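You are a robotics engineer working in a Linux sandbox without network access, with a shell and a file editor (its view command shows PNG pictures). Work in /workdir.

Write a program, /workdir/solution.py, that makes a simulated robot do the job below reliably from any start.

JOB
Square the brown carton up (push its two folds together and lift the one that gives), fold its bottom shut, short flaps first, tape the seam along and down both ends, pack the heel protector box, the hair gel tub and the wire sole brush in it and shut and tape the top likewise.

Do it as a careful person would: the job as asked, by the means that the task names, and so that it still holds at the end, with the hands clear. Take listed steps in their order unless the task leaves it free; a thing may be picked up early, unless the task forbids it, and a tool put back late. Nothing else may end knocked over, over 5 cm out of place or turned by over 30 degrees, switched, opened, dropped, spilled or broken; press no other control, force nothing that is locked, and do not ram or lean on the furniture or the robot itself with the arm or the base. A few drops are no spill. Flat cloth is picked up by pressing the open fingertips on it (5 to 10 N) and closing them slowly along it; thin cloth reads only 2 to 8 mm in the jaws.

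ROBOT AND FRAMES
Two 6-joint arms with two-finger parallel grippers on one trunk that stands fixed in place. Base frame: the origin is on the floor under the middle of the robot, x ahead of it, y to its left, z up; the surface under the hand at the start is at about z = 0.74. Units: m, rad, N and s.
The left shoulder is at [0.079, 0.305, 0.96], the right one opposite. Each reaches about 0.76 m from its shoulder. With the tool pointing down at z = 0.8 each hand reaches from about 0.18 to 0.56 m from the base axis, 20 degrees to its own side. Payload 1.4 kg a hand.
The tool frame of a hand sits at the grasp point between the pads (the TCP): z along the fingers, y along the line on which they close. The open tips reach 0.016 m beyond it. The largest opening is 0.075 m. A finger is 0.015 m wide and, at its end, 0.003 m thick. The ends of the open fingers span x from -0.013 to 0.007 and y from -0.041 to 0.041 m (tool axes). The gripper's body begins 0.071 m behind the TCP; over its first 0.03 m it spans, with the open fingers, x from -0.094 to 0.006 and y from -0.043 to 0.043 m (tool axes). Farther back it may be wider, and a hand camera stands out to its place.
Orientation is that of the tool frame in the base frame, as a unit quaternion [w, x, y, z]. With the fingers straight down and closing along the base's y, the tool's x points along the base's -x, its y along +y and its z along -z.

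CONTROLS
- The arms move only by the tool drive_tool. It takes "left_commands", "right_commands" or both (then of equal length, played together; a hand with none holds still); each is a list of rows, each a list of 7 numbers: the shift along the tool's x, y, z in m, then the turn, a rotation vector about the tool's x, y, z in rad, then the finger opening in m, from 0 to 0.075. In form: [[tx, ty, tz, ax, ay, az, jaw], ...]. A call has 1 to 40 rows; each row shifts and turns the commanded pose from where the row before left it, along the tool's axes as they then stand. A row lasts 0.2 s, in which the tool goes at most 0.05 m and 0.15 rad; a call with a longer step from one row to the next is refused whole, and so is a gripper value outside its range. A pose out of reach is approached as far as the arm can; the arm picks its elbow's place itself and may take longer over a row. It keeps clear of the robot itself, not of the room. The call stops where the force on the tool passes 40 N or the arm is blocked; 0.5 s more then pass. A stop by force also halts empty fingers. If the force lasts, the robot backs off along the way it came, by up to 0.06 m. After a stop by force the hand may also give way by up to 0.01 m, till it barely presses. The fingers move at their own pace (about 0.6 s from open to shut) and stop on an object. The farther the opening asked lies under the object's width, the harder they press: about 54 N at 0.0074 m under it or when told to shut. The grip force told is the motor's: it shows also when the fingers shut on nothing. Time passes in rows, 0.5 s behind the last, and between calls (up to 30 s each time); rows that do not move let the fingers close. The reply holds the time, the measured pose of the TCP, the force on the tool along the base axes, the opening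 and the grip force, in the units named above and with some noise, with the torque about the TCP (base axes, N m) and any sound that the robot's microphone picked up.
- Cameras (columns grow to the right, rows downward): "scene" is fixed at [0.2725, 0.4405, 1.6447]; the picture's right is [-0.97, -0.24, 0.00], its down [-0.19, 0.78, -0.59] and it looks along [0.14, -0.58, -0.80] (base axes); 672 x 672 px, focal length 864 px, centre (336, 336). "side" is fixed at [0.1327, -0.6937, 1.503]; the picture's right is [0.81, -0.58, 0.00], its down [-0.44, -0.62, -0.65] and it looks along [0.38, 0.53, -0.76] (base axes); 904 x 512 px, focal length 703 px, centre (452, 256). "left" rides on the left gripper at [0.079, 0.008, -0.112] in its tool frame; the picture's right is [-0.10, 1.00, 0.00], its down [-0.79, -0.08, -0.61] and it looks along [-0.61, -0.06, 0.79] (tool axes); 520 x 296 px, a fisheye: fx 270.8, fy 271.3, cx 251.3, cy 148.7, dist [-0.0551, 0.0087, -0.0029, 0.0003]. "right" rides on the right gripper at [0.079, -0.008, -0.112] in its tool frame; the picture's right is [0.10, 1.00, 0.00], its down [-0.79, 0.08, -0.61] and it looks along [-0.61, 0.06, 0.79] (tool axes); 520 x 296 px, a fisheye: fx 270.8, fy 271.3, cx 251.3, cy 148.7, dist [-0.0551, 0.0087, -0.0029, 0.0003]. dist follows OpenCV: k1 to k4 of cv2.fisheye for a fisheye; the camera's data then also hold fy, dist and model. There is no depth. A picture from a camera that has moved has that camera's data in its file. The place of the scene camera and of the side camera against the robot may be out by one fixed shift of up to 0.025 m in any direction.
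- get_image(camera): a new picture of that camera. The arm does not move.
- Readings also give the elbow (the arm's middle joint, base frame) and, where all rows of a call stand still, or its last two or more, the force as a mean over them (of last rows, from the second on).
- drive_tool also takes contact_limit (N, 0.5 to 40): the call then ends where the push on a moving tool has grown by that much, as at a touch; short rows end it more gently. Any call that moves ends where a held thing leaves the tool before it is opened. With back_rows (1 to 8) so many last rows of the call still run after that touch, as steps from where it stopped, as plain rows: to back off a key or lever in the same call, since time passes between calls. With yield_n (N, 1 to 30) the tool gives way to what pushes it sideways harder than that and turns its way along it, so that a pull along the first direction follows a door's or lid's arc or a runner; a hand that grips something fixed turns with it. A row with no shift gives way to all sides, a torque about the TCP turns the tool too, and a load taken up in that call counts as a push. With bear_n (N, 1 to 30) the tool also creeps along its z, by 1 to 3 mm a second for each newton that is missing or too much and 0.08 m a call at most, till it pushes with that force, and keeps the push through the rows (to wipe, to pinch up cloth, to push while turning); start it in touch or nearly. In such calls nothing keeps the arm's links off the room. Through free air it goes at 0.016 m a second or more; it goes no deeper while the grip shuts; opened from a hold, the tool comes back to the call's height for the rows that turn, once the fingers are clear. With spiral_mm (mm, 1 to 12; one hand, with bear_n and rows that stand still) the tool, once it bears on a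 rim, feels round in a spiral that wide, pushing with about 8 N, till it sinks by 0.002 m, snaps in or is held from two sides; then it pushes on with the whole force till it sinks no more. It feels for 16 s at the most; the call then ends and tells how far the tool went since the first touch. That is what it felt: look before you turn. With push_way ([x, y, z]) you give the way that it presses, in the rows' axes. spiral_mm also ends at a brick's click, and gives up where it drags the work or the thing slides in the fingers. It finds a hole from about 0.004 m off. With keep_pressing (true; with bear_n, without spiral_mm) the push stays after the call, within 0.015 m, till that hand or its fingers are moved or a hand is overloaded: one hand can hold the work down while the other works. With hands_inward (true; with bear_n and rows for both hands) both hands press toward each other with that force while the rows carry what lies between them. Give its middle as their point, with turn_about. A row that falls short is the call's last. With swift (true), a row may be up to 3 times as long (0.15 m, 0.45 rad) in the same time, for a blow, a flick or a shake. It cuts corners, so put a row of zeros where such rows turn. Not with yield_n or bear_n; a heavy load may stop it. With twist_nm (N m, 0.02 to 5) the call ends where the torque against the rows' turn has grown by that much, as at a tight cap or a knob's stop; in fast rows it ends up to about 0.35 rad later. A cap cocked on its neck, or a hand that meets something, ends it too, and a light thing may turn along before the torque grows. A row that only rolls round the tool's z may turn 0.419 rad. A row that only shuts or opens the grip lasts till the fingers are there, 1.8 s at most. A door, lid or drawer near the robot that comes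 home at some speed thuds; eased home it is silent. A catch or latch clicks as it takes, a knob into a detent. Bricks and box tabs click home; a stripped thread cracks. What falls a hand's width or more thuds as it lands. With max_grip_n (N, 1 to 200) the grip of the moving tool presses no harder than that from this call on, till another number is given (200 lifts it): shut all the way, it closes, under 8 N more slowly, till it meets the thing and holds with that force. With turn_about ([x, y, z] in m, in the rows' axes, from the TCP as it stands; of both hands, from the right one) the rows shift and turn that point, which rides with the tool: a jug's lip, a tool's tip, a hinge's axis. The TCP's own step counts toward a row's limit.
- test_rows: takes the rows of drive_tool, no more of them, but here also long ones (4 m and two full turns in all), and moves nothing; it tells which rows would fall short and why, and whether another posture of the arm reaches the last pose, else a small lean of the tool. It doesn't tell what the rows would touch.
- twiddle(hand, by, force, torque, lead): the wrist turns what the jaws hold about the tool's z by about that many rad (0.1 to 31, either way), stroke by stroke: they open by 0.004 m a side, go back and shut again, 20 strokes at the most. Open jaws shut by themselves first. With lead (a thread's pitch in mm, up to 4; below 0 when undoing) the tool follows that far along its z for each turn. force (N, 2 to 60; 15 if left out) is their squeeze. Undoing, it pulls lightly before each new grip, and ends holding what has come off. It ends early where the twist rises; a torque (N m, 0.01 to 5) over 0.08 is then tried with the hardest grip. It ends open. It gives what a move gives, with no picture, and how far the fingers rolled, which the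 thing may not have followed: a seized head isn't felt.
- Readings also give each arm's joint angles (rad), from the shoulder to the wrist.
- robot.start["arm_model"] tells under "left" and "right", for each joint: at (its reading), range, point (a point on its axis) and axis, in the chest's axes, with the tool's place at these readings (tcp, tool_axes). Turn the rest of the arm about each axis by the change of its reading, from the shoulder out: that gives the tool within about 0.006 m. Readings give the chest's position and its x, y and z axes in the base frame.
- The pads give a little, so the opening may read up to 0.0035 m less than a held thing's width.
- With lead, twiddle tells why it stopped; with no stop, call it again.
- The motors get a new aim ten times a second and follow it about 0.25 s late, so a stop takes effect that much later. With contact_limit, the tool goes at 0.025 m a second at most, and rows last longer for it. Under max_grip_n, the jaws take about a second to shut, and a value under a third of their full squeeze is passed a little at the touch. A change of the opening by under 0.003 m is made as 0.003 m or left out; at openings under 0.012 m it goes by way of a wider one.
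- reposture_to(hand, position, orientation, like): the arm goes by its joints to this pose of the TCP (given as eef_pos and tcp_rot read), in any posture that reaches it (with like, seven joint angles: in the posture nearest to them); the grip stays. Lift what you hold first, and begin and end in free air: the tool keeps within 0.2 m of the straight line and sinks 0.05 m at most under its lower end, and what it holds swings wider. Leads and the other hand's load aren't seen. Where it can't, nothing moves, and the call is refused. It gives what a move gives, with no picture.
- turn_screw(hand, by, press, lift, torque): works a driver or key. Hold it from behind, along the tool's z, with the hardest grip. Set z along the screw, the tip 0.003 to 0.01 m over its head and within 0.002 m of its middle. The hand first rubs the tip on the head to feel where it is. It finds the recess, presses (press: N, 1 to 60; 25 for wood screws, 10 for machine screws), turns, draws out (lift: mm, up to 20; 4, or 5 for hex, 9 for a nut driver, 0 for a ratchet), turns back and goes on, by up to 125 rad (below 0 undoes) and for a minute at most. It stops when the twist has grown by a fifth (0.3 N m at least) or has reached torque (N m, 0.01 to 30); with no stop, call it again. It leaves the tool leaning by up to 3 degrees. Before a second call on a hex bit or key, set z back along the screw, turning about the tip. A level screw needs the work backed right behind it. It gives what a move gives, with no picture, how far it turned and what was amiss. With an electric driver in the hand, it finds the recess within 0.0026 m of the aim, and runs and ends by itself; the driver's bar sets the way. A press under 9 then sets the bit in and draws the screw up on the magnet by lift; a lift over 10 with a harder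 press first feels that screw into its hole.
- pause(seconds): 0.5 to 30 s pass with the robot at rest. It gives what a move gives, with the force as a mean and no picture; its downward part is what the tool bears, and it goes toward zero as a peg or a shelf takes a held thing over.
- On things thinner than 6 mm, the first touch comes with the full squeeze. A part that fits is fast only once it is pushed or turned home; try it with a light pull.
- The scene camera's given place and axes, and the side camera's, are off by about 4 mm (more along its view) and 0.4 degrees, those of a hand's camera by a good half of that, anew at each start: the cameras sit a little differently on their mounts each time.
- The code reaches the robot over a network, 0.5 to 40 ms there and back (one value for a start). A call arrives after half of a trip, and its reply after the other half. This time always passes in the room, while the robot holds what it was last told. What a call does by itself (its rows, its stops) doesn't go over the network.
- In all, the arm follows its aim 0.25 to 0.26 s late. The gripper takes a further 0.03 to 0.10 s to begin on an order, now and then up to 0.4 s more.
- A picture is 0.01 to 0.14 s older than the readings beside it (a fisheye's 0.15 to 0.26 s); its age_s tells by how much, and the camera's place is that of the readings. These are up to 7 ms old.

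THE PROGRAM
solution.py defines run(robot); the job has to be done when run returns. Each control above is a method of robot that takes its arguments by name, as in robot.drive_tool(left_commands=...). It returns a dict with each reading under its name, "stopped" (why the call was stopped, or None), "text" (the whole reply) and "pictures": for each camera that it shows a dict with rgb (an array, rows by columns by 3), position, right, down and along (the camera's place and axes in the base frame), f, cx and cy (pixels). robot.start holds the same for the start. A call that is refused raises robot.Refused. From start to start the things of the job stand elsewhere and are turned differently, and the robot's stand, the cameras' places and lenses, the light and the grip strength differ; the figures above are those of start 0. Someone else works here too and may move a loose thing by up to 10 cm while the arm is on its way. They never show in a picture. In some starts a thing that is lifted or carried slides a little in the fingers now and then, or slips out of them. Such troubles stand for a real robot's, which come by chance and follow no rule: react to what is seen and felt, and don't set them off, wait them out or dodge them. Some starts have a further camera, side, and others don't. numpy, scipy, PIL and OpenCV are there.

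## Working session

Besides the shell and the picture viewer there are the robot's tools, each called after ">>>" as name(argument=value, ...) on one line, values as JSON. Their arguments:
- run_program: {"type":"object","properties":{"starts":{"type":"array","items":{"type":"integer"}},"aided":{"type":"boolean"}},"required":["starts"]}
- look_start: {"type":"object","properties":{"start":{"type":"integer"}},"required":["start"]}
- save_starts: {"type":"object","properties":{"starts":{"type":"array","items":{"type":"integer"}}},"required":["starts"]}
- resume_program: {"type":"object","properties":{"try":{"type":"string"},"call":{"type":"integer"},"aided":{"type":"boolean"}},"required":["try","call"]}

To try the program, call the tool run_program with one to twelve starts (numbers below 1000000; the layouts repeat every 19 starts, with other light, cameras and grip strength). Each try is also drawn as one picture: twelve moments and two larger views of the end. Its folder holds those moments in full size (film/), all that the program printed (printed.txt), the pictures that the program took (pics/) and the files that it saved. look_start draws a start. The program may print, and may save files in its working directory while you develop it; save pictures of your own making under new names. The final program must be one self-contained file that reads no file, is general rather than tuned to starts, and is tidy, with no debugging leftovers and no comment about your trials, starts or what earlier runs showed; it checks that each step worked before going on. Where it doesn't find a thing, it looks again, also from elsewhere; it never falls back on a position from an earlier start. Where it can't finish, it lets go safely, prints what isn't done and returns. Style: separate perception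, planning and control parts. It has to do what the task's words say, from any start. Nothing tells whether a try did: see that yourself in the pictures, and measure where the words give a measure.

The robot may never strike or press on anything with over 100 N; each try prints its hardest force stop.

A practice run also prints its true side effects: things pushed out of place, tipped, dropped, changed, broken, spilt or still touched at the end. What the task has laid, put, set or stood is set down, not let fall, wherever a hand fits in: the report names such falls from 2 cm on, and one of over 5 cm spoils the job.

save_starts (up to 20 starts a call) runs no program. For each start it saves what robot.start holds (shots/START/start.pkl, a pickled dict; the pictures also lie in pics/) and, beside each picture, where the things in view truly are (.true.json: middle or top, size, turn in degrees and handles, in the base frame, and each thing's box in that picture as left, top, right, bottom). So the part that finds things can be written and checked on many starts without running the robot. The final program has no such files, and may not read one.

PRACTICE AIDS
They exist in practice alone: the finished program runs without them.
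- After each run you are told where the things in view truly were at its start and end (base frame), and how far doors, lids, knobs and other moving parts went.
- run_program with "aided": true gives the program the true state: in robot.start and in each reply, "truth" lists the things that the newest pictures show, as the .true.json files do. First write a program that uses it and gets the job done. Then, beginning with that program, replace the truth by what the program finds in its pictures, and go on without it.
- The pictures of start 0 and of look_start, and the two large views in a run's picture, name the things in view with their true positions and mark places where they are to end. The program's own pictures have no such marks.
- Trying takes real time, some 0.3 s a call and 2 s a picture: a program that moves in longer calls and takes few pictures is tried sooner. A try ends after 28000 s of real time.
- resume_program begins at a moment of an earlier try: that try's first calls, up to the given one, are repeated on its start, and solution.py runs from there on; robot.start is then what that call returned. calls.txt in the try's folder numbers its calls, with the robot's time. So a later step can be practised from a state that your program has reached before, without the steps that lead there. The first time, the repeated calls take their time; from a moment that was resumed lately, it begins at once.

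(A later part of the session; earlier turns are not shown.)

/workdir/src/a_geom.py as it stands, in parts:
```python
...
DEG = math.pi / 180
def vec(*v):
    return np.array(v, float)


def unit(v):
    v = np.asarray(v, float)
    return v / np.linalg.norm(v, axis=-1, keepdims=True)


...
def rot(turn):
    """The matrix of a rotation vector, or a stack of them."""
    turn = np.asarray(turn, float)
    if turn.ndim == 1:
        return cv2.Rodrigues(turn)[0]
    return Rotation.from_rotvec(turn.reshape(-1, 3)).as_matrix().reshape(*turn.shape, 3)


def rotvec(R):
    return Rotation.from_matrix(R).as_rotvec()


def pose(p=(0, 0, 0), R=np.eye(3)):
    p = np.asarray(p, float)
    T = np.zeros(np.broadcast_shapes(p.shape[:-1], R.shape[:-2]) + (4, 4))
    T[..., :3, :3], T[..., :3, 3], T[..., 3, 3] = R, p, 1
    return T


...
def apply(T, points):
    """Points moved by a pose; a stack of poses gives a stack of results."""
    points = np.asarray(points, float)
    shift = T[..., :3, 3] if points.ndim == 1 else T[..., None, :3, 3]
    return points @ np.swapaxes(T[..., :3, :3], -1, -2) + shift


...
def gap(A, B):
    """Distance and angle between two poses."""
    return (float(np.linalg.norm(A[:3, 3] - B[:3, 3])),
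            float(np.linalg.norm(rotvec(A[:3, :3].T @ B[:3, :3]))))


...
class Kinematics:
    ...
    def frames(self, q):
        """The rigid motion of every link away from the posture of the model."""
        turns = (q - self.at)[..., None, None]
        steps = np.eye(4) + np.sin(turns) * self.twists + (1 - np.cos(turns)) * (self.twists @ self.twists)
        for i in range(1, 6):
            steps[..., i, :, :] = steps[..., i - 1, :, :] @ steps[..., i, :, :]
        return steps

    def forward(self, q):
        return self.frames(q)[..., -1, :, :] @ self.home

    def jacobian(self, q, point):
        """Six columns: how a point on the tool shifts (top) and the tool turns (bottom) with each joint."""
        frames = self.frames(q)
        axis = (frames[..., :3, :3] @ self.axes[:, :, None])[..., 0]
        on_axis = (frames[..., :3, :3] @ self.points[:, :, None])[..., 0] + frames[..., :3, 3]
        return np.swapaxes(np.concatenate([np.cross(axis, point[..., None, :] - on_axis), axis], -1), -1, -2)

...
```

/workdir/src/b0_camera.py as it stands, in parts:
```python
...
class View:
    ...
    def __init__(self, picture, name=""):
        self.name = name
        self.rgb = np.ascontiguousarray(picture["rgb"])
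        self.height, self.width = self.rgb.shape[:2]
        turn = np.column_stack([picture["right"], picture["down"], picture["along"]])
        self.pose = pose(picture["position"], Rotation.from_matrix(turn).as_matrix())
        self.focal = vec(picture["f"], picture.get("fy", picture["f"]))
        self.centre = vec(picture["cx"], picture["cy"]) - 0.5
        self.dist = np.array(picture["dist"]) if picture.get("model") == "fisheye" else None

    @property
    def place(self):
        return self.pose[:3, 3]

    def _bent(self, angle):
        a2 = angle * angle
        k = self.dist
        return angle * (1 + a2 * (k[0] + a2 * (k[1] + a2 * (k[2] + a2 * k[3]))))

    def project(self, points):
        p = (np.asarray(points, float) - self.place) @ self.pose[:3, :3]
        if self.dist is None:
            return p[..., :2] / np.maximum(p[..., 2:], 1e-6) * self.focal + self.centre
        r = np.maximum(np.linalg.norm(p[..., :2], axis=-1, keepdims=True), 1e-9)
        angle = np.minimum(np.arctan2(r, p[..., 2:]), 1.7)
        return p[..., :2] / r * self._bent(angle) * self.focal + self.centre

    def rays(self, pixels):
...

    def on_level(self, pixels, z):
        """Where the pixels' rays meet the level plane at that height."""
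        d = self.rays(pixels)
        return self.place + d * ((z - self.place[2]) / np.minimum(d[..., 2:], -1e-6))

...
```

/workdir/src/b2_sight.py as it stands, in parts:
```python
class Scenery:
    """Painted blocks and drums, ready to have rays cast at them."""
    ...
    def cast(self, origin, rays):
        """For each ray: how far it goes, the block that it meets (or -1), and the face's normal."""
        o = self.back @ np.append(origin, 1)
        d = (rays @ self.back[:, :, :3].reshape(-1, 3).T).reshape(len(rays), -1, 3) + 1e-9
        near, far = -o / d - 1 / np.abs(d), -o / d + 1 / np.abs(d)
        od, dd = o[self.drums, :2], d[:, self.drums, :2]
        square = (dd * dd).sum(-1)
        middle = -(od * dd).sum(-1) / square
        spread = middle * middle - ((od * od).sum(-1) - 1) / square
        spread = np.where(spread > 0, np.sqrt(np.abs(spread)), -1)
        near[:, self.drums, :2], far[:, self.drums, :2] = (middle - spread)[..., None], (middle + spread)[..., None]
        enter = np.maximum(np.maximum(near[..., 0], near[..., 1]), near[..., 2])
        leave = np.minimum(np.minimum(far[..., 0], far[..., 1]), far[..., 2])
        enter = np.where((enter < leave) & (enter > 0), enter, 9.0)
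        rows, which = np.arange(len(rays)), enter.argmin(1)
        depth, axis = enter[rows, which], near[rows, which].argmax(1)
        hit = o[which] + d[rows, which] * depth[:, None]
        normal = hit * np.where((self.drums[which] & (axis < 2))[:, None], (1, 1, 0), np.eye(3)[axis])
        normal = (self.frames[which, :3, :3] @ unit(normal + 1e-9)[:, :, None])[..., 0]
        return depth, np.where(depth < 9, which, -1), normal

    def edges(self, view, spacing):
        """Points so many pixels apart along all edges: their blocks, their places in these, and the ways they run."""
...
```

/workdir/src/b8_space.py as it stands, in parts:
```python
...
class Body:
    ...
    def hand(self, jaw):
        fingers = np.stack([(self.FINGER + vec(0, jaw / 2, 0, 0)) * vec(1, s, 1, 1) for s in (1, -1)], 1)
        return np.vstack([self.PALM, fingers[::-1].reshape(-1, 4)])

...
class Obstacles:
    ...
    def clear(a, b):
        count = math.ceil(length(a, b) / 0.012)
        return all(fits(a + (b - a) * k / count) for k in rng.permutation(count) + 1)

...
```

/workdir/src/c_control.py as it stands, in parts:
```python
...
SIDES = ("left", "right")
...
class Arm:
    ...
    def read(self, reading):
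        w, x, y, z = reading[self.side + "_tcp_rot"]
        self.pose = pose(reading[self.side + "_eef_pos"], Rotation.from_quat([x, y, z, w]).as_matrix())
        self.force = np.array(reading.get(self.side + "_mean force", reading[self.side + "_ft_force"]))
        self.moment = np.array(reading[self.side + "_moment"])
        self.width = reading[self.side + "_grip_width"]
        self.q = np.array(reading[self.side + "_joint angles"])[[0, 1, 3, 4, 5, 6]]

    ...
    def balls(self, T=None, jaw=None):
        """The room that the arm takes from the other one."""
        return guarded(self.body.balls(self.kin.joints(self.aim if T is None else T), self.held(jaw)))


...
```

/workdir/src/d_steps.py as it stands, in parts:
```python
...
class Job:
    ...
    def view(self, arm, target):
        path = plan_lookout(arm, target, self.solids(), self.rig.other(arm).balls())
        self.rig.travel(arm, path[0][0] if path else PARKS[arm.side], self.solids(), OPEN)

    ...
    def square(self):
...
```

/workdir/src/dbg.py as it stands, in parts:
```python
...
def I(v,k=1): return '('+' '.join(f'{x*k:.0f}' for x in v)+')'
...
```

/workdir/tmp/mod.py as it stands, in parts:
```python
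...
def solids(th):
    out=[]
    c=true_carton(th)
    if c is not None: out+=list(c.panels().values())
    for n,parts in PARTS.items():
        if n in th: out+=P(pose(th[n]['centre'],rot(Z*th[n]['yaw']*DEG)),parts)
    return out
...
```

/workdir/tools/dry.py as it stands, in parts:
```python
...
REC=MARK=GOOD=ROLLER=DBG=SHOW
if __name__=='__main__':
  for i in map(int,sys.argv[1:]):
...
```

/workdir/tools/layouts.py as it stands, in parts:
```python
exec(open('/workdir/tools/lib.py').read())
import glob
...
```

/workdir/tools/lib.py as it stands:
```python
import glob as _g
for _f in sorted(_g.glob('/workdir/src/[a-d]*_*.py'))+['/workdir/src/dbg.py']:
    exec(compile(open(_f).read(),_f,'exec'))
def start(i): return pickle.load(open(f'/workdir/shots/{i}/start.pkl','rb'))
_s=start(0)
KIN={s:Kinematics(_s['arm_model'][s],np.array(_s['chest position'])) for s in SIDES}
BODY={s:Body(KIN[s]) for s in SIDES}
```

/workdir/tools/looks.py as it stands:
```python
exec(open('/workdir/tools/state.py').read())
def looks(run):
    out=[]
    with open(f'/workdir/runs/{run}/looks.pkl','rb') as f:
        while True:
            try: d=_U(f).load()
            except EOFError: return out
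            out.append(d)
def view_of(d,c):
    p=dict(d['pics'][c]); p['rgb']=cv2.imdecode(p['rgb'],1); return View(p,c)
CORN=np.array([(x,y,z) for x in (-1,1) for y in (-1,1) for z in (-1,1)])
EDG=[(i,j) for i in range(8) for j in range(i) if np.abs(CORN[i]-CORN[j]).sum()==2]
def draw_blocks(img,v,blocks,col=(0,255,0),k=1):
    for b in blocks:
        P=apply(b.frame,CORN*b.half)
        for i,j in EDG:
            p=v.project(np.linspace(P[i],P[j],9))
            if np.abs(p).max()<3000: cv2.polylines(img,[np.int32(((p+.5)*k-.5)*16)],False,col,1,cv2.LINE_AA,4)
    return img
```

View /workdir/tmp/a.png

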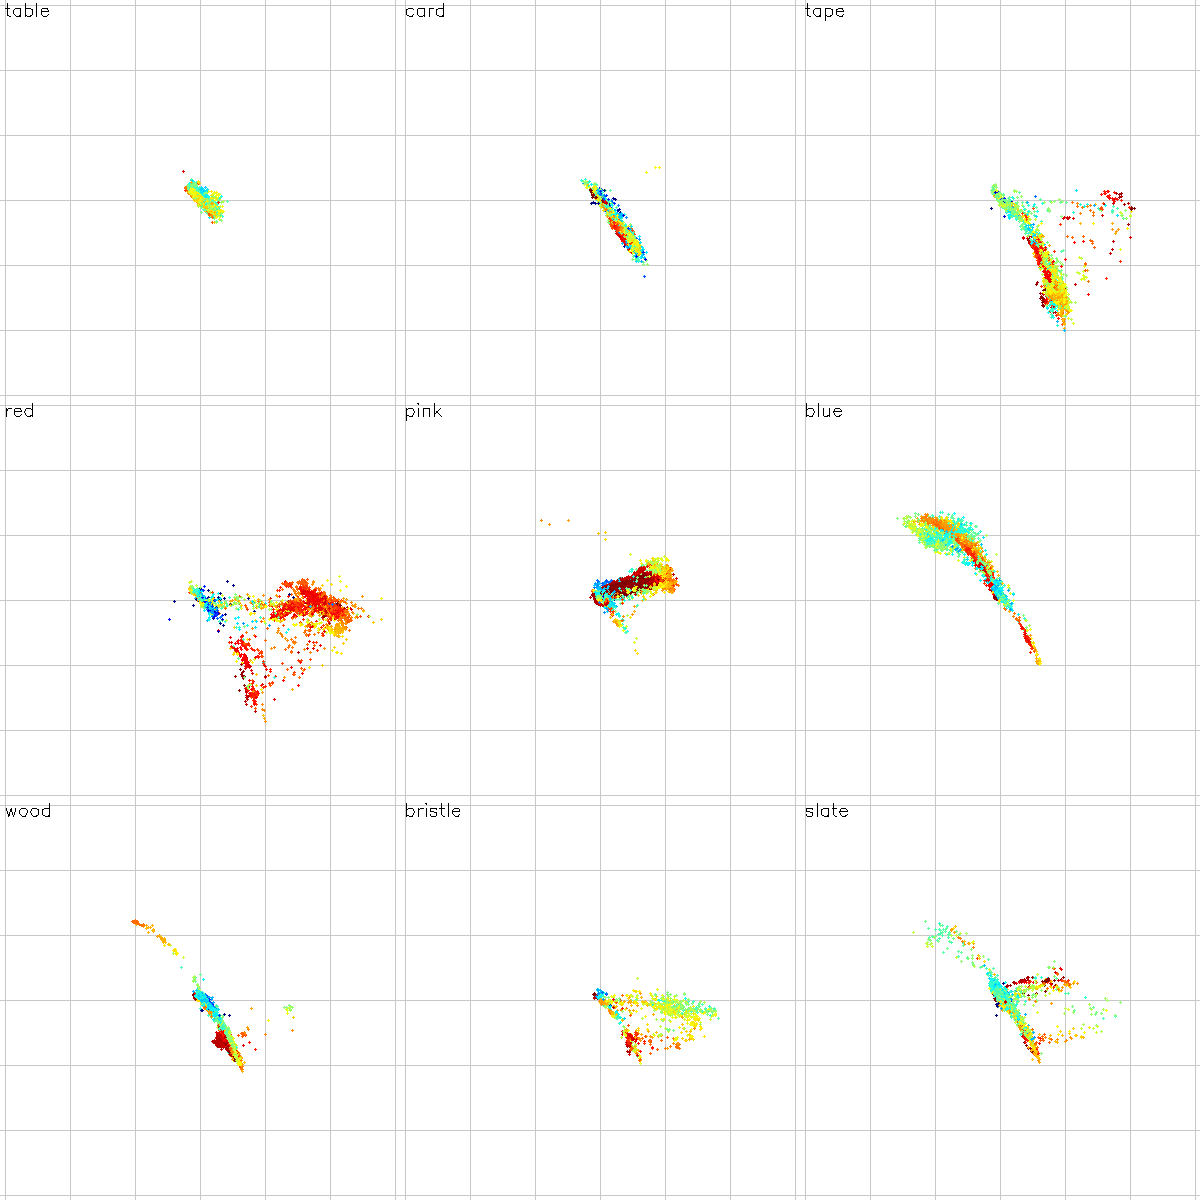

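```bash
cd /workdir; cat >> src/b2_sight.py <<'EOF'


# For each paint: its hue, and the saturations between which it comes to be that paint.
PAINTS = np.array([(0, -9, -8), (-55, 0.08, 0.2), (-59, 0.25, 0.5), (0, 0.3, 0.55), (18, 0.08, 0.22), (130, 0.2, 0.42),
                   (-58, 0.12, 0.28), (-10, 0.15, 0.4), (0, -9, -8)]) * (DEG, 1, 1)


def likeness(rgb, paint):
    """From 0 to 1: how well colours go with a paint."""
    logs = np.log(rgb + 8.0)
    a, b = logs[..., 0] - logs[..., 1] - 0.03, logs[..., 2] - logs[..., 1] + 0.02
    hue, low, high = np.moveaxis(PAINTS[paint], -1, 0)
    along, across = a * np.cos(hue) + b * np.sin(hue), b * np.cos(hue) - a * np.sin(hue)
    like = np.clip((along - low) / (high - low), 0, 1) * np.exp(-0.5 * (across / (0.06 + 0.17 * np.abs(along))) ** 2)
    return np.where(paint == PLAIN, 0.7, np.where(paint == SLATE, np.exp(-0.5 * (a * a + b * b) / 0.15 ** 2), like))


class Trace:
    """Points on the edges that a view should show, each with the edges that its picture does show nearby.

    These lie at offsets (pixels) across the expected edge, and their weights tell how well they go with the paints.
    """

    SPACING, KEPT = 6, 4

    def __init__(self, view, scenery, reach):
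        owners, local, ways = scenery.edges(view, self.SPACING)
        points = apply(scenery.frames[owners], local[:, None])[:, 0]
        ways = (scenery.frames[owners, :3, :3] @ ways[:, :, None])[..., 0]
        keep = view.shows(points)
        owners, points, ways = owners[keep], points[keep], ways[keep]
        keep = scenery.cast(view.place, unit(points - view.place))[0] > np.linalg.norm(points - view.place, axis=1) - 0.0015
        owners, points, ways = owners[keep], points[keep], ways[keep]
        pixels = view.project(points)
        slopes = np.stack([view.project(points + 1e-4 * axis) - pixels for axis in np.eye(3)], -1) / 1e-4
        along = unit((slopes @ ways[:, :, None])[..., 0] + 1e-9)
        across = along[:, ::-1] * (1, -1)
        (paint_a, normal_a), (paint_b, normal_b) = (scenery.faces(view.place, view.rays(pixels + 1.1 * s * across)) for s in (-1, 1))
        keep = (paint_a != paint_b) | (paint_a >= 0) & ((normal_a * normal_b).sum(1) < 0.93)
        self.owners, self.points, self.pixels, self.across = owners[keep], points[keep], pixels[keep], across[keep]
        self.slopes = (across[keep, None] @ slopes[keep])[:, 0]  # pixels across the edge for each metre that a point moves
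        self.offsets, self.weights = self._search(view, along[keep], paint_a[keep, None], paint_b[keep, None], reach)

    def _search(self, view, along, paint_a, paint_b, reach):
        if not len(along):
            return np.zeros((2, 0, self.KEPT))
        steps = np.arange(-reach - 3, reach + 4)
        line = self.pixels[:, None] + steps[:, None] * self.across[:, None]
        colours = sum(view.colours(line + k * along[:, None]) for k in (-1.5, 0, 1.5)) / 3
        change = np.linalg.norm(colours[:, 2:] - colours[:, :-2], axis=-1)
        before, here, after = change[:, 1:-3], change[:, 2:-2], change[:, 3:-1]
        a, b = (colours[:, :-6] + colours[:, 1:-5]) / 2, (colours[:, 6:] + colours[:, 5:-1]) / 2
        contrast = (here / (colours[:, 3:-3].mean(-1) + 30)) ** 2
        weights = contrast / (contrast + 0.09 ** 2) * ((here >= before) & (here > after)) * view.clear(line[:, 3:-3])
        for colour, paint, other in ((a, paint_a, paint_b), (b, paint_b, paint_a)):
            like = likeness(colour, np.where(paint >= 0, paint, np.maximum(other, 0)))
            weights *= np.where(paint >= 0, 0.05 + 0.95 * like, np.where(np.isin(other, (PLAIN, SLATE)), 1, 1 - 0.7 * like))
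        darker = np.sign(b.sum(-1) - a.sum(-1)) * ((paint_a == SLATE) * 1 - (paint_b == SLATE))
        weights *= np.where((darker < 0) & (np.minimum(paint_a, paint_b) < 0), 0.1, 1)
        offsets = steps[3:-3] + np.clip(0.5 * (after - before) / np.maximum(2 * here - before - after, 1e-6), -0.5, 0.5)
        best = np.argsort(-weights * np.exp(-0.3 * (offsets / reach) ** 2), 1)[:, :self.KEPT]
        return np.take_along_axis(offsets, best, 1), np.take_along_axis(weights, best, 1)
EOF
python3 - <<'EOF'
p='/workdir/src/b2_sight.py'; s=open(p).read()
s=s.replace('''        """For each ray: how far it goes, the block that it meets (or -1), and the face's normal."""''','''        """For each ray: how far it goes, the block that it meets (or -1), and the axis of the face that it enters by."""''')
s=s.replace('''d = (rays @ self.back[:, :, :3].reshape(-1, 3).T).reshape(len(rays), -1, 3) + 1e-9''','''d = (rays @ self.back[:, :, :3].reshape(-1, 3).T).reshape(len(rays), len(o), 3) + 1e-9''')
s=s.replace('''        depth, axis = enter[rows, which], near[rows, which].argmax(1)
        hit = o[which] + d[rows, which] * depth[:, None]
        normal = hit * np.where((self.drums[which] & (axis < 2))[:, None], (1, 1, 0), np.eye(3)[axis])
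        normal = (self.frames[which, :3, :3] @ unit(normal + 1e-9)[:, :, None])[..., 0]
        return depth, np.where(depth < 9, which, -1), normal
''','''        return enter[rows, which], np.where(enter[rows, which] < 9, which, -1), near[rows, which].argmax(1)

    def faces(self, origin, rays):
        """For each ray: the paint (or -1) and the normal of the face that it meets. The cut edges of boards are plain."""
        depth, which, axis = self.cast(origin, rays)
        hit = (self.back[which] @ np.column_stack([origin + rays * depth[:, None], np.ones(len(rays))])[:, :, None])[..., 0]
        normal = hit * np.where((self.drums[which] & (axis < 2))[:, None], (1, 1, 0), np.eye(3)[axis])
        normal = (self.frames[which, :3, :3] @ unit(normal + 1e-9)[:, :, None])[..., 0]
        cut = np.where(np.eye(3)[axis] > 0, 1, self.halves[which]).min(1) < 0.0045
        return np.where(which < 0, -1, np.where(cut, PLAIN, self.paints[which])), normal
''')
open(p,'w').write(s)
p='/workdir/src/b0_camera.py'; s=open(p).read()
s=s.replace('''        self.rgb = np.ascontiguousarray(picture["rgb"])
''','''        self.rgb = np.asarray(picture["rgb"], np.float32)
''')
s=s.replace('''        self.dist = np.array(picture["dist"]) if picture.get("model") == "fisheye" else None
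''','''        self.dist = np.array(picture["dist"]) if picture.get("model") == "fisheye" else None
        self.free = np.ones((self.height, self.width), np.uint8)  # where neither the hand nor the rim of the lens is seen
        self.balls = np.zeros((0, 4))  # the arms, as far as they may stand in the way
        if self.dist is not None:
            v, u = np.indices(self.free.shape)
            self.free[np.hypot(u - self.centre[0], v - self.centre[1]) > 268] = 0

    def mask_hand(self, tool, jaw):
        """Leave out what the hand that carries the camera hides."""
        finger = vec([0.008, -0.003, 0.021], [0.008, 0.007, 0.021], [-0.04, -0.003, -0.02], [0.008, 0.028, -0.048],
                     [0.008, 0.028, -0.071], [0.008, -0.003, -0.071]) + Y * jaw / 2
        body = vec([0.006, 0.046, -0.067], [0.006, -0.046, -0.067], [0.02, 0.046, -0.1], [0.02, -0.046, -0.1])
        for corners in (finger, finger * (1, -1, 1), body):
            points = np.linspace(corners[:, None], corners[None], 5).reshape(-1, 3)
            cv2.fillConvexPoly(self.free, cv2.convexHull(np.int32(self.project(apply(tool, points)))), 0)
''')
i=s.index('    def on_level')
s=s[:i]+'''    def clear(self, pixels):
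        """Whether pixels are well inside of the picture and not masked."""
        u, v = np.moveaxis(np.clip(pixels + 0.5, 0, (self.width - 1, self.height - 1)).astype(int), -1, 0)
        return (self.free[v, u] > 0) & (np.minimum(u, v) > 2) & (u < self.width - 3) & (v < self.height - 3)

    def shows(self, points):
        """Whether points are in the picture and not behind an arm."""
        sight, to_balls = points - self.place, self.balls[:, :3] - self.place
        far = np.linalg.norm(sight, axis=-1, keepdims=True)
        along = np.clip(sight / far @ to_balls.T, 0, far)
        misses = (to_balls * to_balls).sum(1) - 2 * along * (sight / far @ to_balls.T) + along * along
        return self.clear(self.project(points)) & (sight @ self.pose[:3, 2] > 0.02) & (misses > self.balls[:, 3] ** 2).all(-1)

    def colours(self, pixels):
        """The colours at a two-dimensional array of pixels."""
        pixels = np.clip(pixels, -9, 4000).astype(np.float32)
        return cv2.remap(self.rgb, pixels[..., 0], pixels[..., 1], cv2.INTER_LINEAR, borderMode=cv2.BORDER_REPLICATE)
'''
open(p,'w').write(s)
EOF
cat >> tmp/mod.py <<'EOF'
def full_view(d,c):
    v=view_of(d,c); bs=[]
    for s,a in d['arms'].items():
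        b=BODY[s].balls(a['q'],BODY[s].hand(a['width']))
        if s==c: v.mask_hand(a['pose'],a['width']); b=b[:9]
        bs.append(b+(0,0,0,0.008))
    v.balls=np.vstack(bs); return v
def solve(J,off,w,C,rounds=14):
    """annealed soft assignment in the linear model"""
    d=np.zeros(J.shape[1]); P=np.linalg.inv(C); spread=((J@C)*J).sum(1)
    for k in range(rounds):
        var=0.8**2+spread*0.5**k
        r=off-(J@d)[:,None]
        e=w*np.exp(-0.5*r*r/var[:,None])
        tot=e.sum(1)+0.08
        W=e.sum(1)/tot/(2.0**2+0.5*spread*0.5**k); t=(e*off).sum(1)/(e.sum(1)+1e-12)
        H=(J.T*W)@J+P; d=np.linalg.solve(H,J.T@(W*t))
    r=off-(J@d)[:,None]; found=(w*np.exp(-0.5*r*r/1.2**2)).sum(1)
    return d,np.linalg.inv(H),found
def fit_view(v,S,sig=(0.008,0.008,0.008,0.05,0.05,0.05)):
    C=np.diag(np.square(sig))
    for reach,k in ((30,1),(12,0.25),(6,0.1)):
        t=Trace(v,S,reach)
        if len(t.points)<20: return None
        J=-np.column_stack([t.slopes,np.cross(t.points-v.place,t.slopes)])
        d,cov,found=solve(J,t.offsets,t.weights,C*k*k if k==1 else np.diag(np.square([0.005]*3+[0.05*k+0.01]*3)))
        v.pose=pose(v.place+d[:3],rot(d[3:])@v.pose[:3,:3])
    return cov,found,t,J@d
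def show(v,t,found,sh=None,k=1.5):
    im=cv2.resize(v.rgb[:,:,::-1].astype(np.uint8),None,fx=k,fy=k,interpolation=cv2.INTER_CUBIC)
    m=cv2.resize(v.free,im.shape[1::-1],interpolation=cv2.INTER_NEAREST); im[(m!=cv2.erode(m,np.ones((2,2))))]=(255,0,0)
    px=t.pixels if sh is None else t.pixels+t.across*sh[:,None]
    for q,f in zip(px,found): cv2.circle(im,tuple(np.int32((q+.5)*k*16)),18,(0,255,0) if f>0.25 else (0,0,255),-1,cv2.LINE_AA,4)
    return im
EOF
python3 - <<'EOF'
exec(open('/workdir/tmp/mod.py').read())
L=looks('089_start4'); th={}; tiles=[]; TH=[]
for d in L[:5]: th.update(d['truth'])
for d in L: th={k:v for k,v in th.items() if not k.startswith('brown')}; th.update(d['truth']); TH.append(th)
for i,c in ((0,'left'),(1,'left'),(2,'right'),(12,'left'),(13,'right'),(15,'right')):
    v=full_view(L[i],c); T=v.pose.copy(); t0=time.time(); cov,found,t,sh=fit_view(v,Scenery(solids(TH[i])))
    print(i,c,I(v.place-T[:3,3],1000),np.round(rotvec(v.pose[:3,:3]@T[:3,:3].T)/DEG,1),np.round(np.sqrt(np.diag(cov))*np.repeat([1000,1/DEG],3),1),len(found),found.mean().round(2),round(time.time()-t0,2))
    tiles.append(show(v,t,found,sh))
cv2.imwrite('tmp/a.png',np.vstack([np.hstack(tiles[k:k+2]) for k in range(0,6,2)]))
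EOF
```

```text
0 left (-5 -5 2) [ 0.1 -0.2  4.2] [1.5 0.7 1.  0.1 0.3 0.1] 352 0.62 0.03
1 left (-7 1 -1) [-0.3  1.   4.3] [2.3 1.  1.8 0.2 0.3 0.2] 196 0.66 0.02
2 right (-2 -2 -4) [ 0.6  0.5 -0.8] [1.5 1.  0.8 0.1 0.3 0.1] 342 0.63 0.03
12 left (3 -2 4) [0.4 2.3 3.9] [0.6 0.3 0.5 0.1 0.2 0.1] 317 0.53 0.03
13 right (0 -1 -1) [ 0.4  0.8 -0.4] [1.  0.8 0.8 0.1 0.2 0.1] 387 0.54 0.03
15 right (2 -0 -2) [ 0.4  1.  -0.1] [0.6 0.6 0.5 0.1 0.1 0.1] 414 0.6 0.03
```

View /workdir/tmp/a.png

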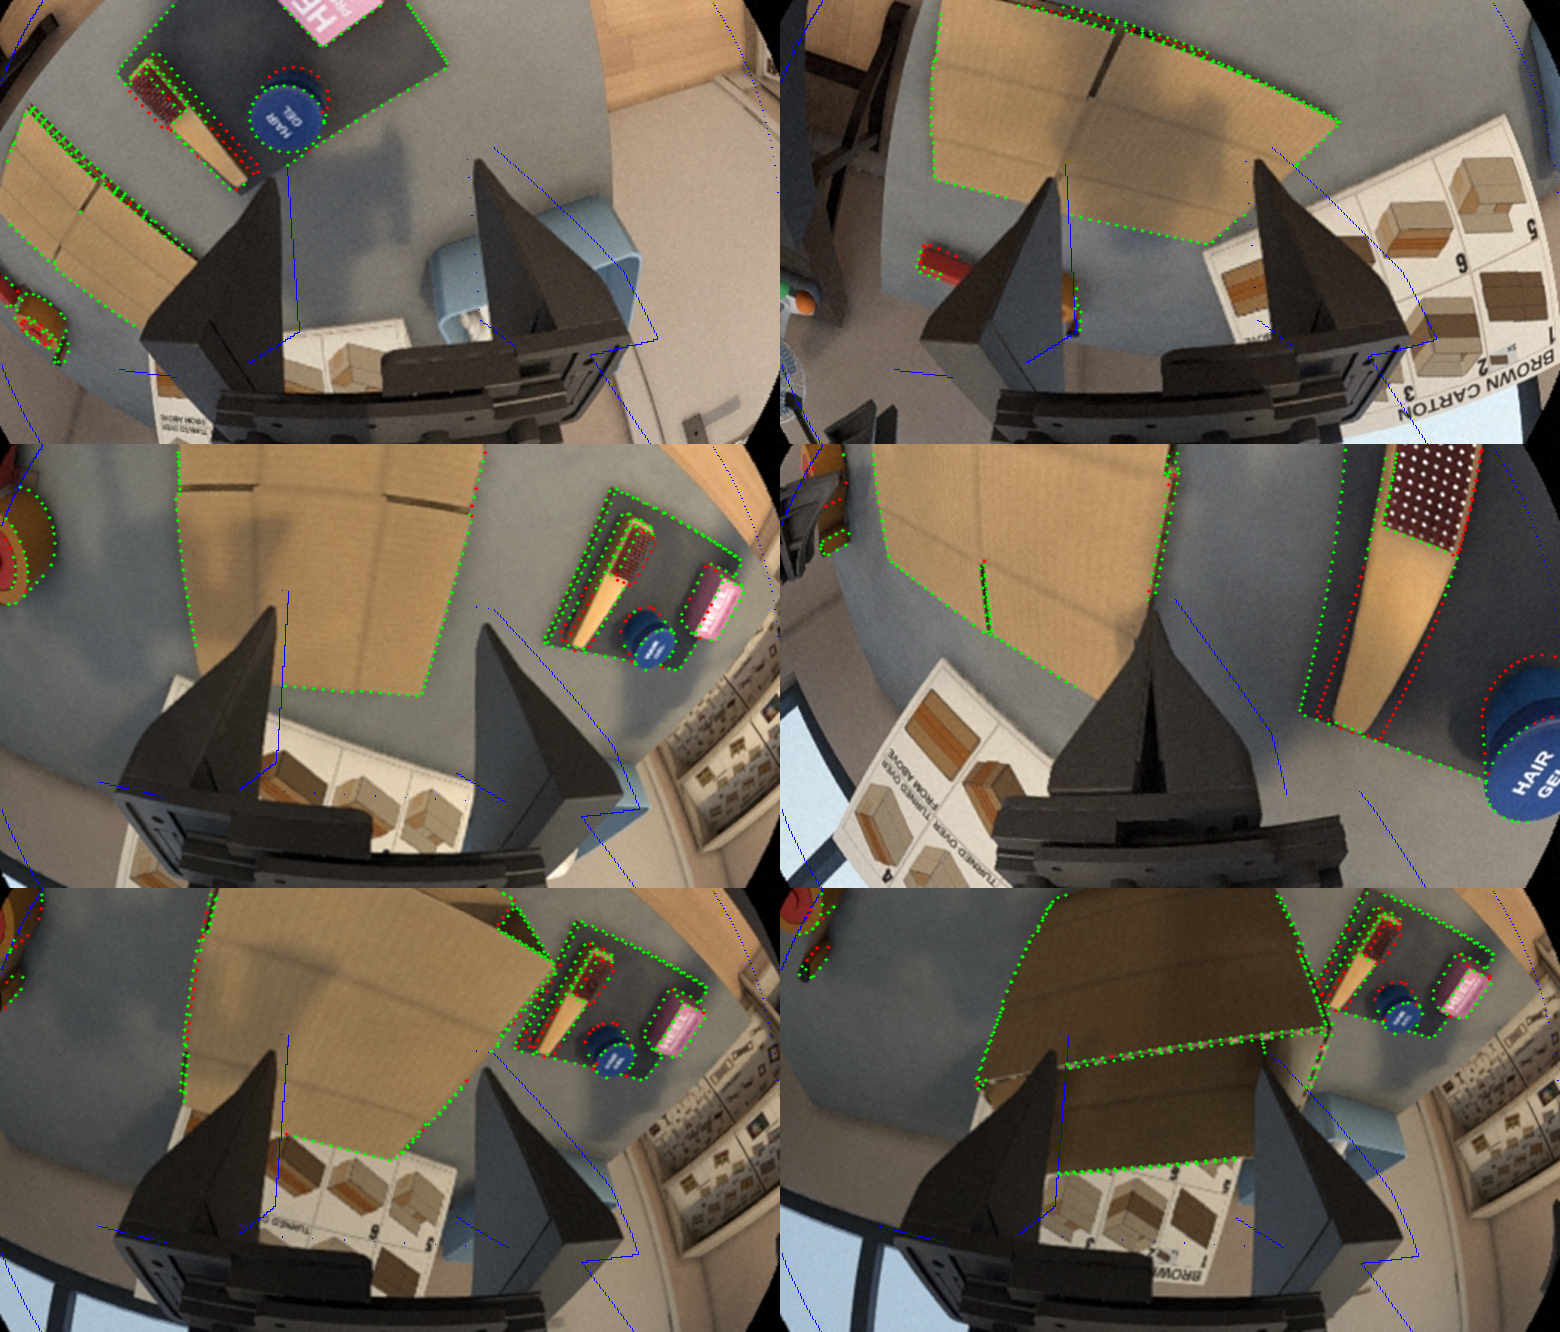

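```bash
cd /workdir; cat > tmp/cal.py <<'EOF'
exec(open('/workdir/tmp/mod.py').read())
def truths(L):
    th={}; TH=[]
    for d in L[:5]: th.update(d['truth'])
    for d in L:
        th={k:v for k,v in th.items() if not k.startswith('brown')}; th.update(d['truth']); TH.append(th)
    return TH
def measure(run):
    L=looks(run); TH=truths(L); out={'left':[],'right':[],'scene':[],'side':[]}
    for i,d in enumerate(L):
        th=dict(TH[i])
        if d['held'] or 'red tape gun' not in d['truth']: th.pop('red tape gun',None)
        S=Scenery(solids(th))
        for c in d['pics']:
            v=full_view(d,c); T=v.pose.copy(); r=fit_view(v,S) if c in SIDES else fit_view(v,S,(0.015,)*3+(0.008,)*3)
            if r is None or len(r[1])<80 or r[1].mean()<0.4: continue
            e=np.concatenate([v.place-T[:3,3],rotvec(v.pose[:3,:3]@T[:3,:3].T)])
            out[c].append(dict(i=i,e=e,cov=r[0],T=T,**d['arms'].get(c,{})))
    return out
if __name__=='__main__':
    import sys
    for run in sys.argv[1:]: pickle.dump(measure(run),open(f'/workdir/tmp/m_{run}.pkl','wb'))
EOF
python3 tmp/cal.py 089_start2 089_start4 089_start12
cat > tmp/reg.py <<'EOF'
exec(open('/workdir/tools/lib.py').read())
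K=np.repeat([1000,1/DEG],3)
def grav(kin,q):
    """gravity torque shapes: hand mass, forearm mass, upper arm"""
    fr=kin.frames(q); T=fr[-1]@kin.home
    tau=np.zeros(6)
    for link,pt,m in ((5,apply(T,(-0.01,0,-0.11)),0.9),(3,apply(fr[3],kin.points[4]),0.4),(2,apply(fr[2],(kin.points[2]+kin.points[3])/2),1.0),(1,apply(fr[1],(kin.points[1]+kin.points[2])/2),1.5)):
        Jv=kin.jacobian(q,pt)[:3]; Jv[:,link+1:]=0; tau+=-9.81*m*Jv[2]
    return tau
def rows(c,m,terms):
    kin=KIN[c]; J=kin.jacobian(m['q'],m['T'][:3,3]); R=m['pose'][:3,:3]; tau=grav(kin,m['q'])
    cols=[J]; sig=[[0.05]*6]
    if 'mount' in terms: cols.append(np.kron(np.eye(2),R)); sig.append([0.002]*3+[0.004]*3)
    if 'sag' in terms: cols.append((J*tau)[:,1:5]); sig.append([0.005,0.005,0.03,0.03])
    if 'sign' in terms: cols.append((J*np.tanh(tau/0.1))[:,1:]); sig.append([0.01]*5)
    if 'scale' in terms: cols.append(J*(m['q']-vec(0,1,1.2,0,0,0))); sig.append([0.02]*6)
    return np.hstack(cols),np.concatenate(sig)
def regress(c,M,terms,extra=(0.001,0.15)):
    A=[rows(c,m,terms)[0] for m in M]; sig=rows(c,M[0],terms)[1]
    W=[np.linalg.inv(m['cov']+np.diag(np.repeat([extra[0],extra[1]*DEG],3)**2)) for m in M]
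    H=np.diag(1/sig**2)+sum(a.T@w@a for a,w in zip(A,W)); x=np.linalg.solve(H,sum(a.T@w@m['e'] for a,w,m in zip(A,W,M)))
    res=[m['e']-a@x for a,m in zip(A,M)]
    return x,np.sqrt(np.diag(np.linalg.inv(H))),res,np.mean([r@w@r for r,w in zip(res,W)])/6
if __name__=='__main__':
  for run in sys.argv[1:]:
    D=pickle.load(open(f'/workdir/tmp/m_{run}.pkl','rb'))
    for c in SIDES:
        M=[]; 
        for m in D[c]:
            if not M or gap(m['pose'],M[-1]['pose'])[0]>0.005: M.append(m)
        print(run,c,len(M))
        for terms in ((),('mount',),('mount','sag'),('mount','scale')):
            x,s,res,chi=regress(c,M,terms); print('  ',terms,'chi %.2f'%chi,'off',np.round(x[:6]/DEG,1),'rms',np.round(np.sqrt(np.mean(np.square(res),0))*K,1), np.round(x[6:12]*K,1), np.round(x[12:]*1000,1))
    for c in ('scene','side'):
        if D[c]: print('  ',c,len(D[c]),np.round(np.median([m['e'] for m in D[c]],0)*K,1),np.round(np.std([m['e'] for m in D[c]],0)*K,1))
EOF
python3 tmp/reg.py 089_start2 089_start4 089_start12
```

```text
089_start2 left 7Traceback (most recent call last):
  File "/workdir/tmp/reg.py", line 33, in <module>
    x,s,res,chi=regress(c,M,terms); print('  ',terms,'chi %.2f'%chi,'off',np.round(x[:6]/DEG,1),'rms',np.round(np.sqrt(np.mean(np.square(res),0))*K,1), np.round(x[6:12]*K,1), np.round(x[12:]*1000,1))
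                                                                                                                                                                 ~~~~~~~^~
ValueError: operands could not be broadcast together with shapes (0,) (6,) 
```

```bash
cd /workdir; sed -i "s/for terms in ((),('mount',),/for terms in (('mount',),/" tmp/reg.py; python3 tmp/reg.py 089_start2 089_start4 089_start12
```

```text
089_start2 left 7
   ('mount',) chi 3.00 off [ 0.  -1.   1.6 -3.  -1.9 -1.6] rms [4.8 2.  6.  0.4 0.4 0.3] [ 5.5  4.  -4.9 -0.5 -0.3 -0.1] []
   ('mount', 'sag') chi 0.88 off [ 0.2 -3.7  3.  -3.  -1.4 -1.2] rms [1.7 0.8 3.2 0.2 0.5 0.2] [ 4.2  3.8 -4.2  0.1 -0.1 -0.1] [ 3.8 -2.3 -5.9  5.3]
   ('mount', 'scale') chi 0.75 off [-0.  -1.6  2.8 -4.4 -1.1 -1.3] rms [1.5 0.8 3.  0.2 0.4 0.2] [ 3.4  3.6 -3.1  0.  -0.1 -0.1] [  5.1  23.3 -11.3  21.9  -2.8   0.1]
089_start2 right 10
   ('mount',) chi 8.74 off [-0.3  0.9 -1.3  7.2  0.4  0.6] rms [3.7 4.8 7.1 0.5 0.5 0.3] [-20.4  -0.2   7.9   0.    0.    0. ] []
   ('mount', 'sag') chi 7.25 off [-0.2  3.  -5.2  7.6  0.5  0.7] rms [3.7 4.8 5.4 0.4 0.6 0.3] [-17.1  -0.2   8.1  -0.1  -0.2   0. ] [ -3.2  11.4  -3.7 -19.1]
   ('mount', 'scale') chi 5.42 off [-0.6  1.1 -3.1  8.8 -1.4  0.1] rms [2.9 3.5 4.4 0.5 0.6 0.5] [-11.2   1.2   5.9  -0.2   0.6  -0. ] [-26.7 -43.8 -21.3 -28.8  20.5 -31.7]
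   scene 14 [  3.7 -12.4 -10.2  -0.2   0.5  -0.1] [2.6 1.2 4.4 0.1 0.1 0.1]
   side 14 [  2.6  -4.2 -16.3  -0.   -0.1   0. ] [3.  2.2 4.5 0.2 0.3 0.1]
089_start4 left 9
   ('mount',) chi 0.58 off [-0.7  1.  -1.   0.7  0.   3.4] rms [1.8 0.4 1.  0.3 0.4 0.2] [ 2.4 -0.8 -3.9 -0.2 -0.3  0. ] []
   ('mount', 'sag') chi 0.35 off [-0.6 -0.2 -0.6  0.5  0.2  3.5] rms [1.2 0.9 1.2 0.3 0.2 0.1] [ 2.  -0.3 -2.9 -0.  -0.2 -0. ] [ 1.6 -0.1 11.   5.7]
   ('mount', 'scale') chi 0.34 off [-0.8  0.7 -0.6  1.1 -0.2  3.4] rms [1.2 0.9 1.1 0.2 0.2 0.1] [ 1.6 -0.7 -2.6  0.1 -0.3 -0. ] [ 2.3  7.5 -2.8 -6.4  6.   1.6]
089_start4 right 16
   ('mount',) chi 2.44 off [-0.2  0.2 -0.2  1.2 -0.8  0.5] rms [1.8 2.1 2.4 0.4 0.4 0.3] [-1.5 -0.8  4.4  0.1 -0.5  0. ] []
   ('mount', 'sag') chi 2.20 off [-0.3  0.5  0.   1.1 -0.8  0.5] rms [1.7 2.1 2.2 0.4 0.3 0.3] [-1.5 -0.5  4.5  0.  -0.6  0. ] [ -0.5  -1.    7.6 -21.5]
   ('mount', 'scale') chi 2.03 off [-0.2  0.3 -0.2  0.7 -1.7  0.5] rms [1.9 1.9 2.2 0.4 0.3 0.3] [-0.7 -0.7  2.9 -0.1 -0.4  0. ] [-2.4 -4.7  1.3  1.1 10.9 -6.9]
   scene 18 [ -3.   11.9 -11.3   0.1   0.    0.3] [1.2 0.5 1.7 0.1 0.1 0.1]
   side 18 [-1.9  7.4 -8.  -0.2 -0.1 -0.1] [3.  1.5 5.7 0.2 0.2 0.1]
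089_start12 left 10
   ('mount',) chi 2.36 off [-1.1  1.3 -1.2  2.4 -1.2 -1.9] rms [1.5 2.4 2.5 0.5 0.3 0.4] [-0.3  1.1 -3.2 -0.2 -0.3 -0. ] []
   ('mount', 'sag') chi 1.99 off [-1.1  1.1 -3.2  2.2 -1.3 -1.9] rms [1.4 2.1 2.3 0.5 0.3 0.4] [ 0.2  1.5 -2.1 -0.2 -0.2 -0. ] [-0.   7.2  8.7 14. ]
   ('mount', 'scale') chi 1.94 off [-0.8  1.3 -1.4  2.7 -0.4 -1.8] rms [1.2 1.9 2.3 0.5 0.3 0.3] [ 0.2  1.5 -2.6 -0.2 -0.3 -0. ] [-6.6  0.8  2.9 -4.3 -9.9 -4.5]
089_start12 right 15
   ('mount',) chi 3.84 off [-0.3  0.4 -0.9  1.8 -1.   2.5] rms [3.3 2.8 3.4 0.3 0.7 0.5] [-0.7  0.9  3.2 -0.   0.1 -0. ] []
   ('mount', 'sag') chi 3.02 off [-0.4  1.2 -0.6  2.5 -1.   2.4] rms [3.3 2.5 3.4 0.2 0.6 0.5] [ 1.3  1.4  5.9 -0.  -0.  -0. ] [-1.2 -5.3 21.4  2.6]
   ('mount', 'scale') chi 2.99 off [-0.4  0.7 -1.9  3.  -1.3  2.4] rms [2.9 2.6 3.4 0.3 0.7 0.6] [ 1.6  1.5  3.3 -0.1  0.1 -0. ] [ -6.5  -5.9   7.2 -13.4   3.   -5.1]
   scene 19 [ 7.1 -4.1 -7.7  0.2 -0.4  0. ] [3.  1.1 1.8 0.1 0.2 0.1]
   side 19 [  6.2  -5.2 -16.6   0.    0.1  -0.3] [3.9 2.4 2.  0.1 0.2 0.1]
```

```bash
cd /workdir; python3 - <<'EOF'
exec(open('/workdir/tmp/reg.py').read().split("if __name__")[0])
for run,c in (('089_start2','right'),('089_start2','left'),('089_start12','right')):
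    D=pickle.load(open(f'/workdir/tmp/m_{run}.pkl','rb')); print(run,c); last=None
    for m in D[c]:
        if last is not None and gap(m['pose'],last)[0]<0.005: continue
        last=m['pose']; e=m['e']; R=m['pose'][:3,:3]
        tcp=e[:3]+np.cross(e[3:],m['pose'][:3,3]-m['T'][:3,3])
        dq=np.linalg.solve(KIN[c].jacobian(m['q'],m['T'][:3,3]),e)
        fk=KIN[c].forward(m['q'])
        print('%2d'%m['i'],'q',I(m['q']/DEG),'tcp',I(tcp,1000),'tool',I(tcp@R,1000),np.round(e[3:]@R/DEG,1),'dq',np.round(dq/DEG,1),'sd',np.round(np.sqrt(np.diag(m['cov']))[:3].max()*1000,1),'fk',I(fk[:3,3]-m['pose'][:3,3],1000),round(gap(fk,m['pose'])[1]/DEG,1))
EOF
```

```text
089_start2 right
 0 q (-63 7 98 68 48 -80) tcp (11 26 -9) tool (-8 20 19) [-5.2  0.5  5.8] dq [ 3.7  1.5  0.   2.2 -0.   6. ] sd 2.5 fk (0 0 0) 0.0
 2 q (14 20 92 64 90 -0) tcp (2 -7 -2) tool (0 -7 2) [0.5 7.2 1. ] dq [-0.9  6.8 -8.2  8.6  0.5 -0. ] sd 1.7 fk (0 -0 -1) 0.1
 3 q (-33 34 70 70 90 -1) tcp (2 13 -8) tool (6 12 7) [-0.9  6.6  1. ] dq [ 1.2  5.9 -7.   7.8 -0.7  2.2] sd 2.0 fk (0 0 -0) 0.1
 4 q (-23 48 68 56 84 -36) tcp (-5 11 -4) tool (3 12 4) [-3.8  5.5  2.1] dq [ 1.   5.7 -9.1 10.1  0.3  2.3] sd 1.1 fk (0 0 -0) 0.1
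 5 q (-22 56 70 46 85 -36) tcp (-8 6 4) tool (6 8 -5) [-3.3  6.5  2.1] dq [  0.7   4.8 -10.2  12.5   1.3   2. ] sd 1.3 fk (-0 0 -1) 0.1
 7 q (21 30 78 60 90 0) tcp (0 -10 -8) tool (5 -10 7) [0.7 7.2 0.5] dq [-1.1  6.7 -8.5  9.1  0.4 -0.6] sd 1.6 fk (-0 0 -0) 0.1
 9 q (6 14 98 63 90 1) tcp (1 -3 -3) tool (0 -3 4) [0.6 6.7 0.8] dq [-0.4  6.4 -6.6  6.9  0.5  0.4] sd 1.8 fk (0 -0 -0) 0.0
10 q (-32 58 68 74 62 -39) tcp (6 15 9) tool (-6 18 1) [-3.2  3.9  3.5] dq [ 1.9  4.2 -7.8  8.3 -0.7  2.9] sd 1.0 fk (0 1 -0) 0.1
11 q (15 8 94 66 90 0) tcp (-1 -8 -6) tool (4 -8 5) [0.4 7.2 0.8] dq [-1.3  6.1 -5.9  7.   0.1 -0.5] sd 1.0 fk (0 0 -0) 0.1
13 q (14 -6 101 65 90 -0) tcp (-1 -6 -10) tool (6 -6 8) [0.5 7.  0.4] dq [-1.   5.6 -4.   5.3  0.1 -0.5] sd 1.0 fk (0 -0 -0) 0.1
089_start2 left
 0 q (23 24 86 66 90 0) tcp (-3 0 3) tool (2 -1 -3) [ 1.3 -2.9  0.9] dq [-0.4 -3.5  4.1 -3.5 -1.4 -1.3] sd 1.4 fk (-0 -0 -0) 0.0
 1 q (53 51 47 61 90 -0) tcp (-4 -0 3) tool (1 -3 -4) [ 1.2 -2.3  1.3] dq [ 0.1 -4.4  7.5 -5.4 -1.1 -1.2] sd 2.5 fk (0 1 -0) 0.1
 2 q (-10 -11 102 71 60 -57) tcp (2 4 9) tool (-3 4 -8) [-1.7 -2.7  2.8] dq [-1.7 -2.   0.4 -0.9 -1.9 -3. ] sd 2.7 fk (0 -0 -0) 0.1
 8 q (39 53 67 60 90 84) tcp (-8 -4 4) tool (9 3 -4) [2.5 1.2 1.3] dq [ 0.5 -3.4  5.8 -4.7 -1.5 -0.8] sd 1.4 fk (0 1 -0) 0.1
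 9 q (-11 -11 103 70 60 -57) tcp (1 3 10) tool (-4 3 -9) [-1.8 -2.6  2.9] dq [-1.4 -2.1  0.2 -0.7 -1.6 -2.7] sd 3.0 fk (1 0 -0) 0.1
10 q (31 64 56 41 63 37) tcp (-5 2 4) tool (5 -1 -4) [ 2.2 -1.3  2.8] dq [-0.  -4.3  8.2 -6.7 -1.  -1.6] sd 1.4 fk (-0 0 -1) 0.2
11 q (-11 -11 102 71 60 -58) tcp (1 3 9) tool (-3 3 -9) [-1.9 -2.8  3. ] dq [-1.6 -2.3  0.6 -1.  -1.8 -2.9] sd 2.8 fk (1 0 0) 0.2
089_start12 right
 0 q (-63 7 98 68 48 -80) tcp (2 8 -0) tool (-3 7 4) [-1.2 -0.9  3.6] dq [ 0.5  0.3  0.1  0.6 -1.   3.3] sd 2.3 fk (0 0 0) 0.2
 2 q (15 19 92 64 90 -0) tcp (-3 0 -2) tool (3 1 2) [-1.   1.4  2.6] dq [-0.6  0.8 -0.4  1.  -1.   2. ] sd 1.8 fk (-0 0 0) 0.1
 3 q (-33 34 70 71 90 -0) tcp (4 8 5) tool (1 9 -5) [-0.3  2.1  3.2] dq [ 0.8  1.9 -4.1  4.2 -0.2  4. ] sd 2.1 fk (1 0 0) 0.2
 4 q (-42 51 67 41 68 -44) tcp (-4 6 1) tool (2 6 -2) [-1.3  1.7  4.1] dq [ 0.1  1.  -2.7  4.   0.3  3.3] sd 1.5 fk (0 -0 1) 0.2
 5 q (-39 62 61 36 69 -42) tcp (5 8 -6) tool (-2 7 8) [-2.5 -0.8  2.3] dq [ 0.2  2.  -2.6  1.6 -2.4  2. ] sd 0.7 fk (-0 0 -1) 0.1
 6 q (-64 51 65 63 60 -88) tcp (-0 6 -2) tool (-1 5 3) [-1.2 -1.1  3.5] dq [-0.1  0.8 -0.9  1.5 -1.2  2.7] sd 1.4 fk (0 1 -0) 0.1
 7 q (-2 22 88 65 90 -0) tcp (-2 5 -1) tool (3 5 1) [-0.8  1.   2.7] dq [ 0.1  0.4 -0.2  0.8 -0.8  2.8] sd 1.4 fk (0 0 -0) 0.0
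 8 q (-23 62 50 67 90 52) tcp (7 4 -2) tool (2 7 2) [1.  1.4 2.9] dq [ 0.4  3.6 -6.5  4.5 -0.5  3.3] sd 1.6 fk (-0 0 -0) 0.1
 9 q (2 12 100 63 90 0) tcp (-3 3 -3) tool (3 4 2) [-0.8  0.8  2.9] dq [-0.2  0.3  0.3  0.2 -0.8  2.7] sd 1.9 fk (0 0 0) 0.1
10 q (-36 61 63 82 66 -50) tcp (1 3 5) tool (-1 5 -2) [-1.1 -1.2  2.8] dq [-0.4 -0.2 -0.2  0.6 -1.4  2.4] sd 1.0 fk (0 1 0) 0.0
11 q (10 5 97 66 90 -1) tcp (-2 2 -2) tool (2 2 1) [-1.1  1.6  2.7] dq [-0.6  1.1 -0.8  1.4 -1.2  2.1] sd 1.2 fk (-0 0 -1) 0.1
12 q (56 30 121 64 161 27) tcp (2 -9 -5) tool (4 4 9) [-1.1  1.3  1.5] dq [-2.  -0.7  1.3 -3.1 -0.4 -1.4] sd 1.1 fk (0 0 0) 0.1
13 q (13 -6 101 65 90 -0) tcp (-3 2 -2) tool (3 3 1) [-0.9  1.9  2.4] dq [-0.4  1.3 -1.   1.7 -1.   2.1] sd 0.7 fk (0 0 -0) 0.1
14 q (-3 6 105 20 75 -13) tcp (0 4 -7) tool (4 4 6) [-1.9  1.4  2.5] dq [-0.2  1.7 -1.4  1.6 -1.8  1.8] sd 0.7 fk (0 0 -1) 0.1
17 q (-63 7 98 68 48 -80) tcp (1 10 1) tool (-4 9 2) [-0.8 -0.7  3.8] dq [ 0.6 -0.6  0.6  0.4 -0.7  3.9] sd 2.0 fk (0 -0 0) 0.1
```

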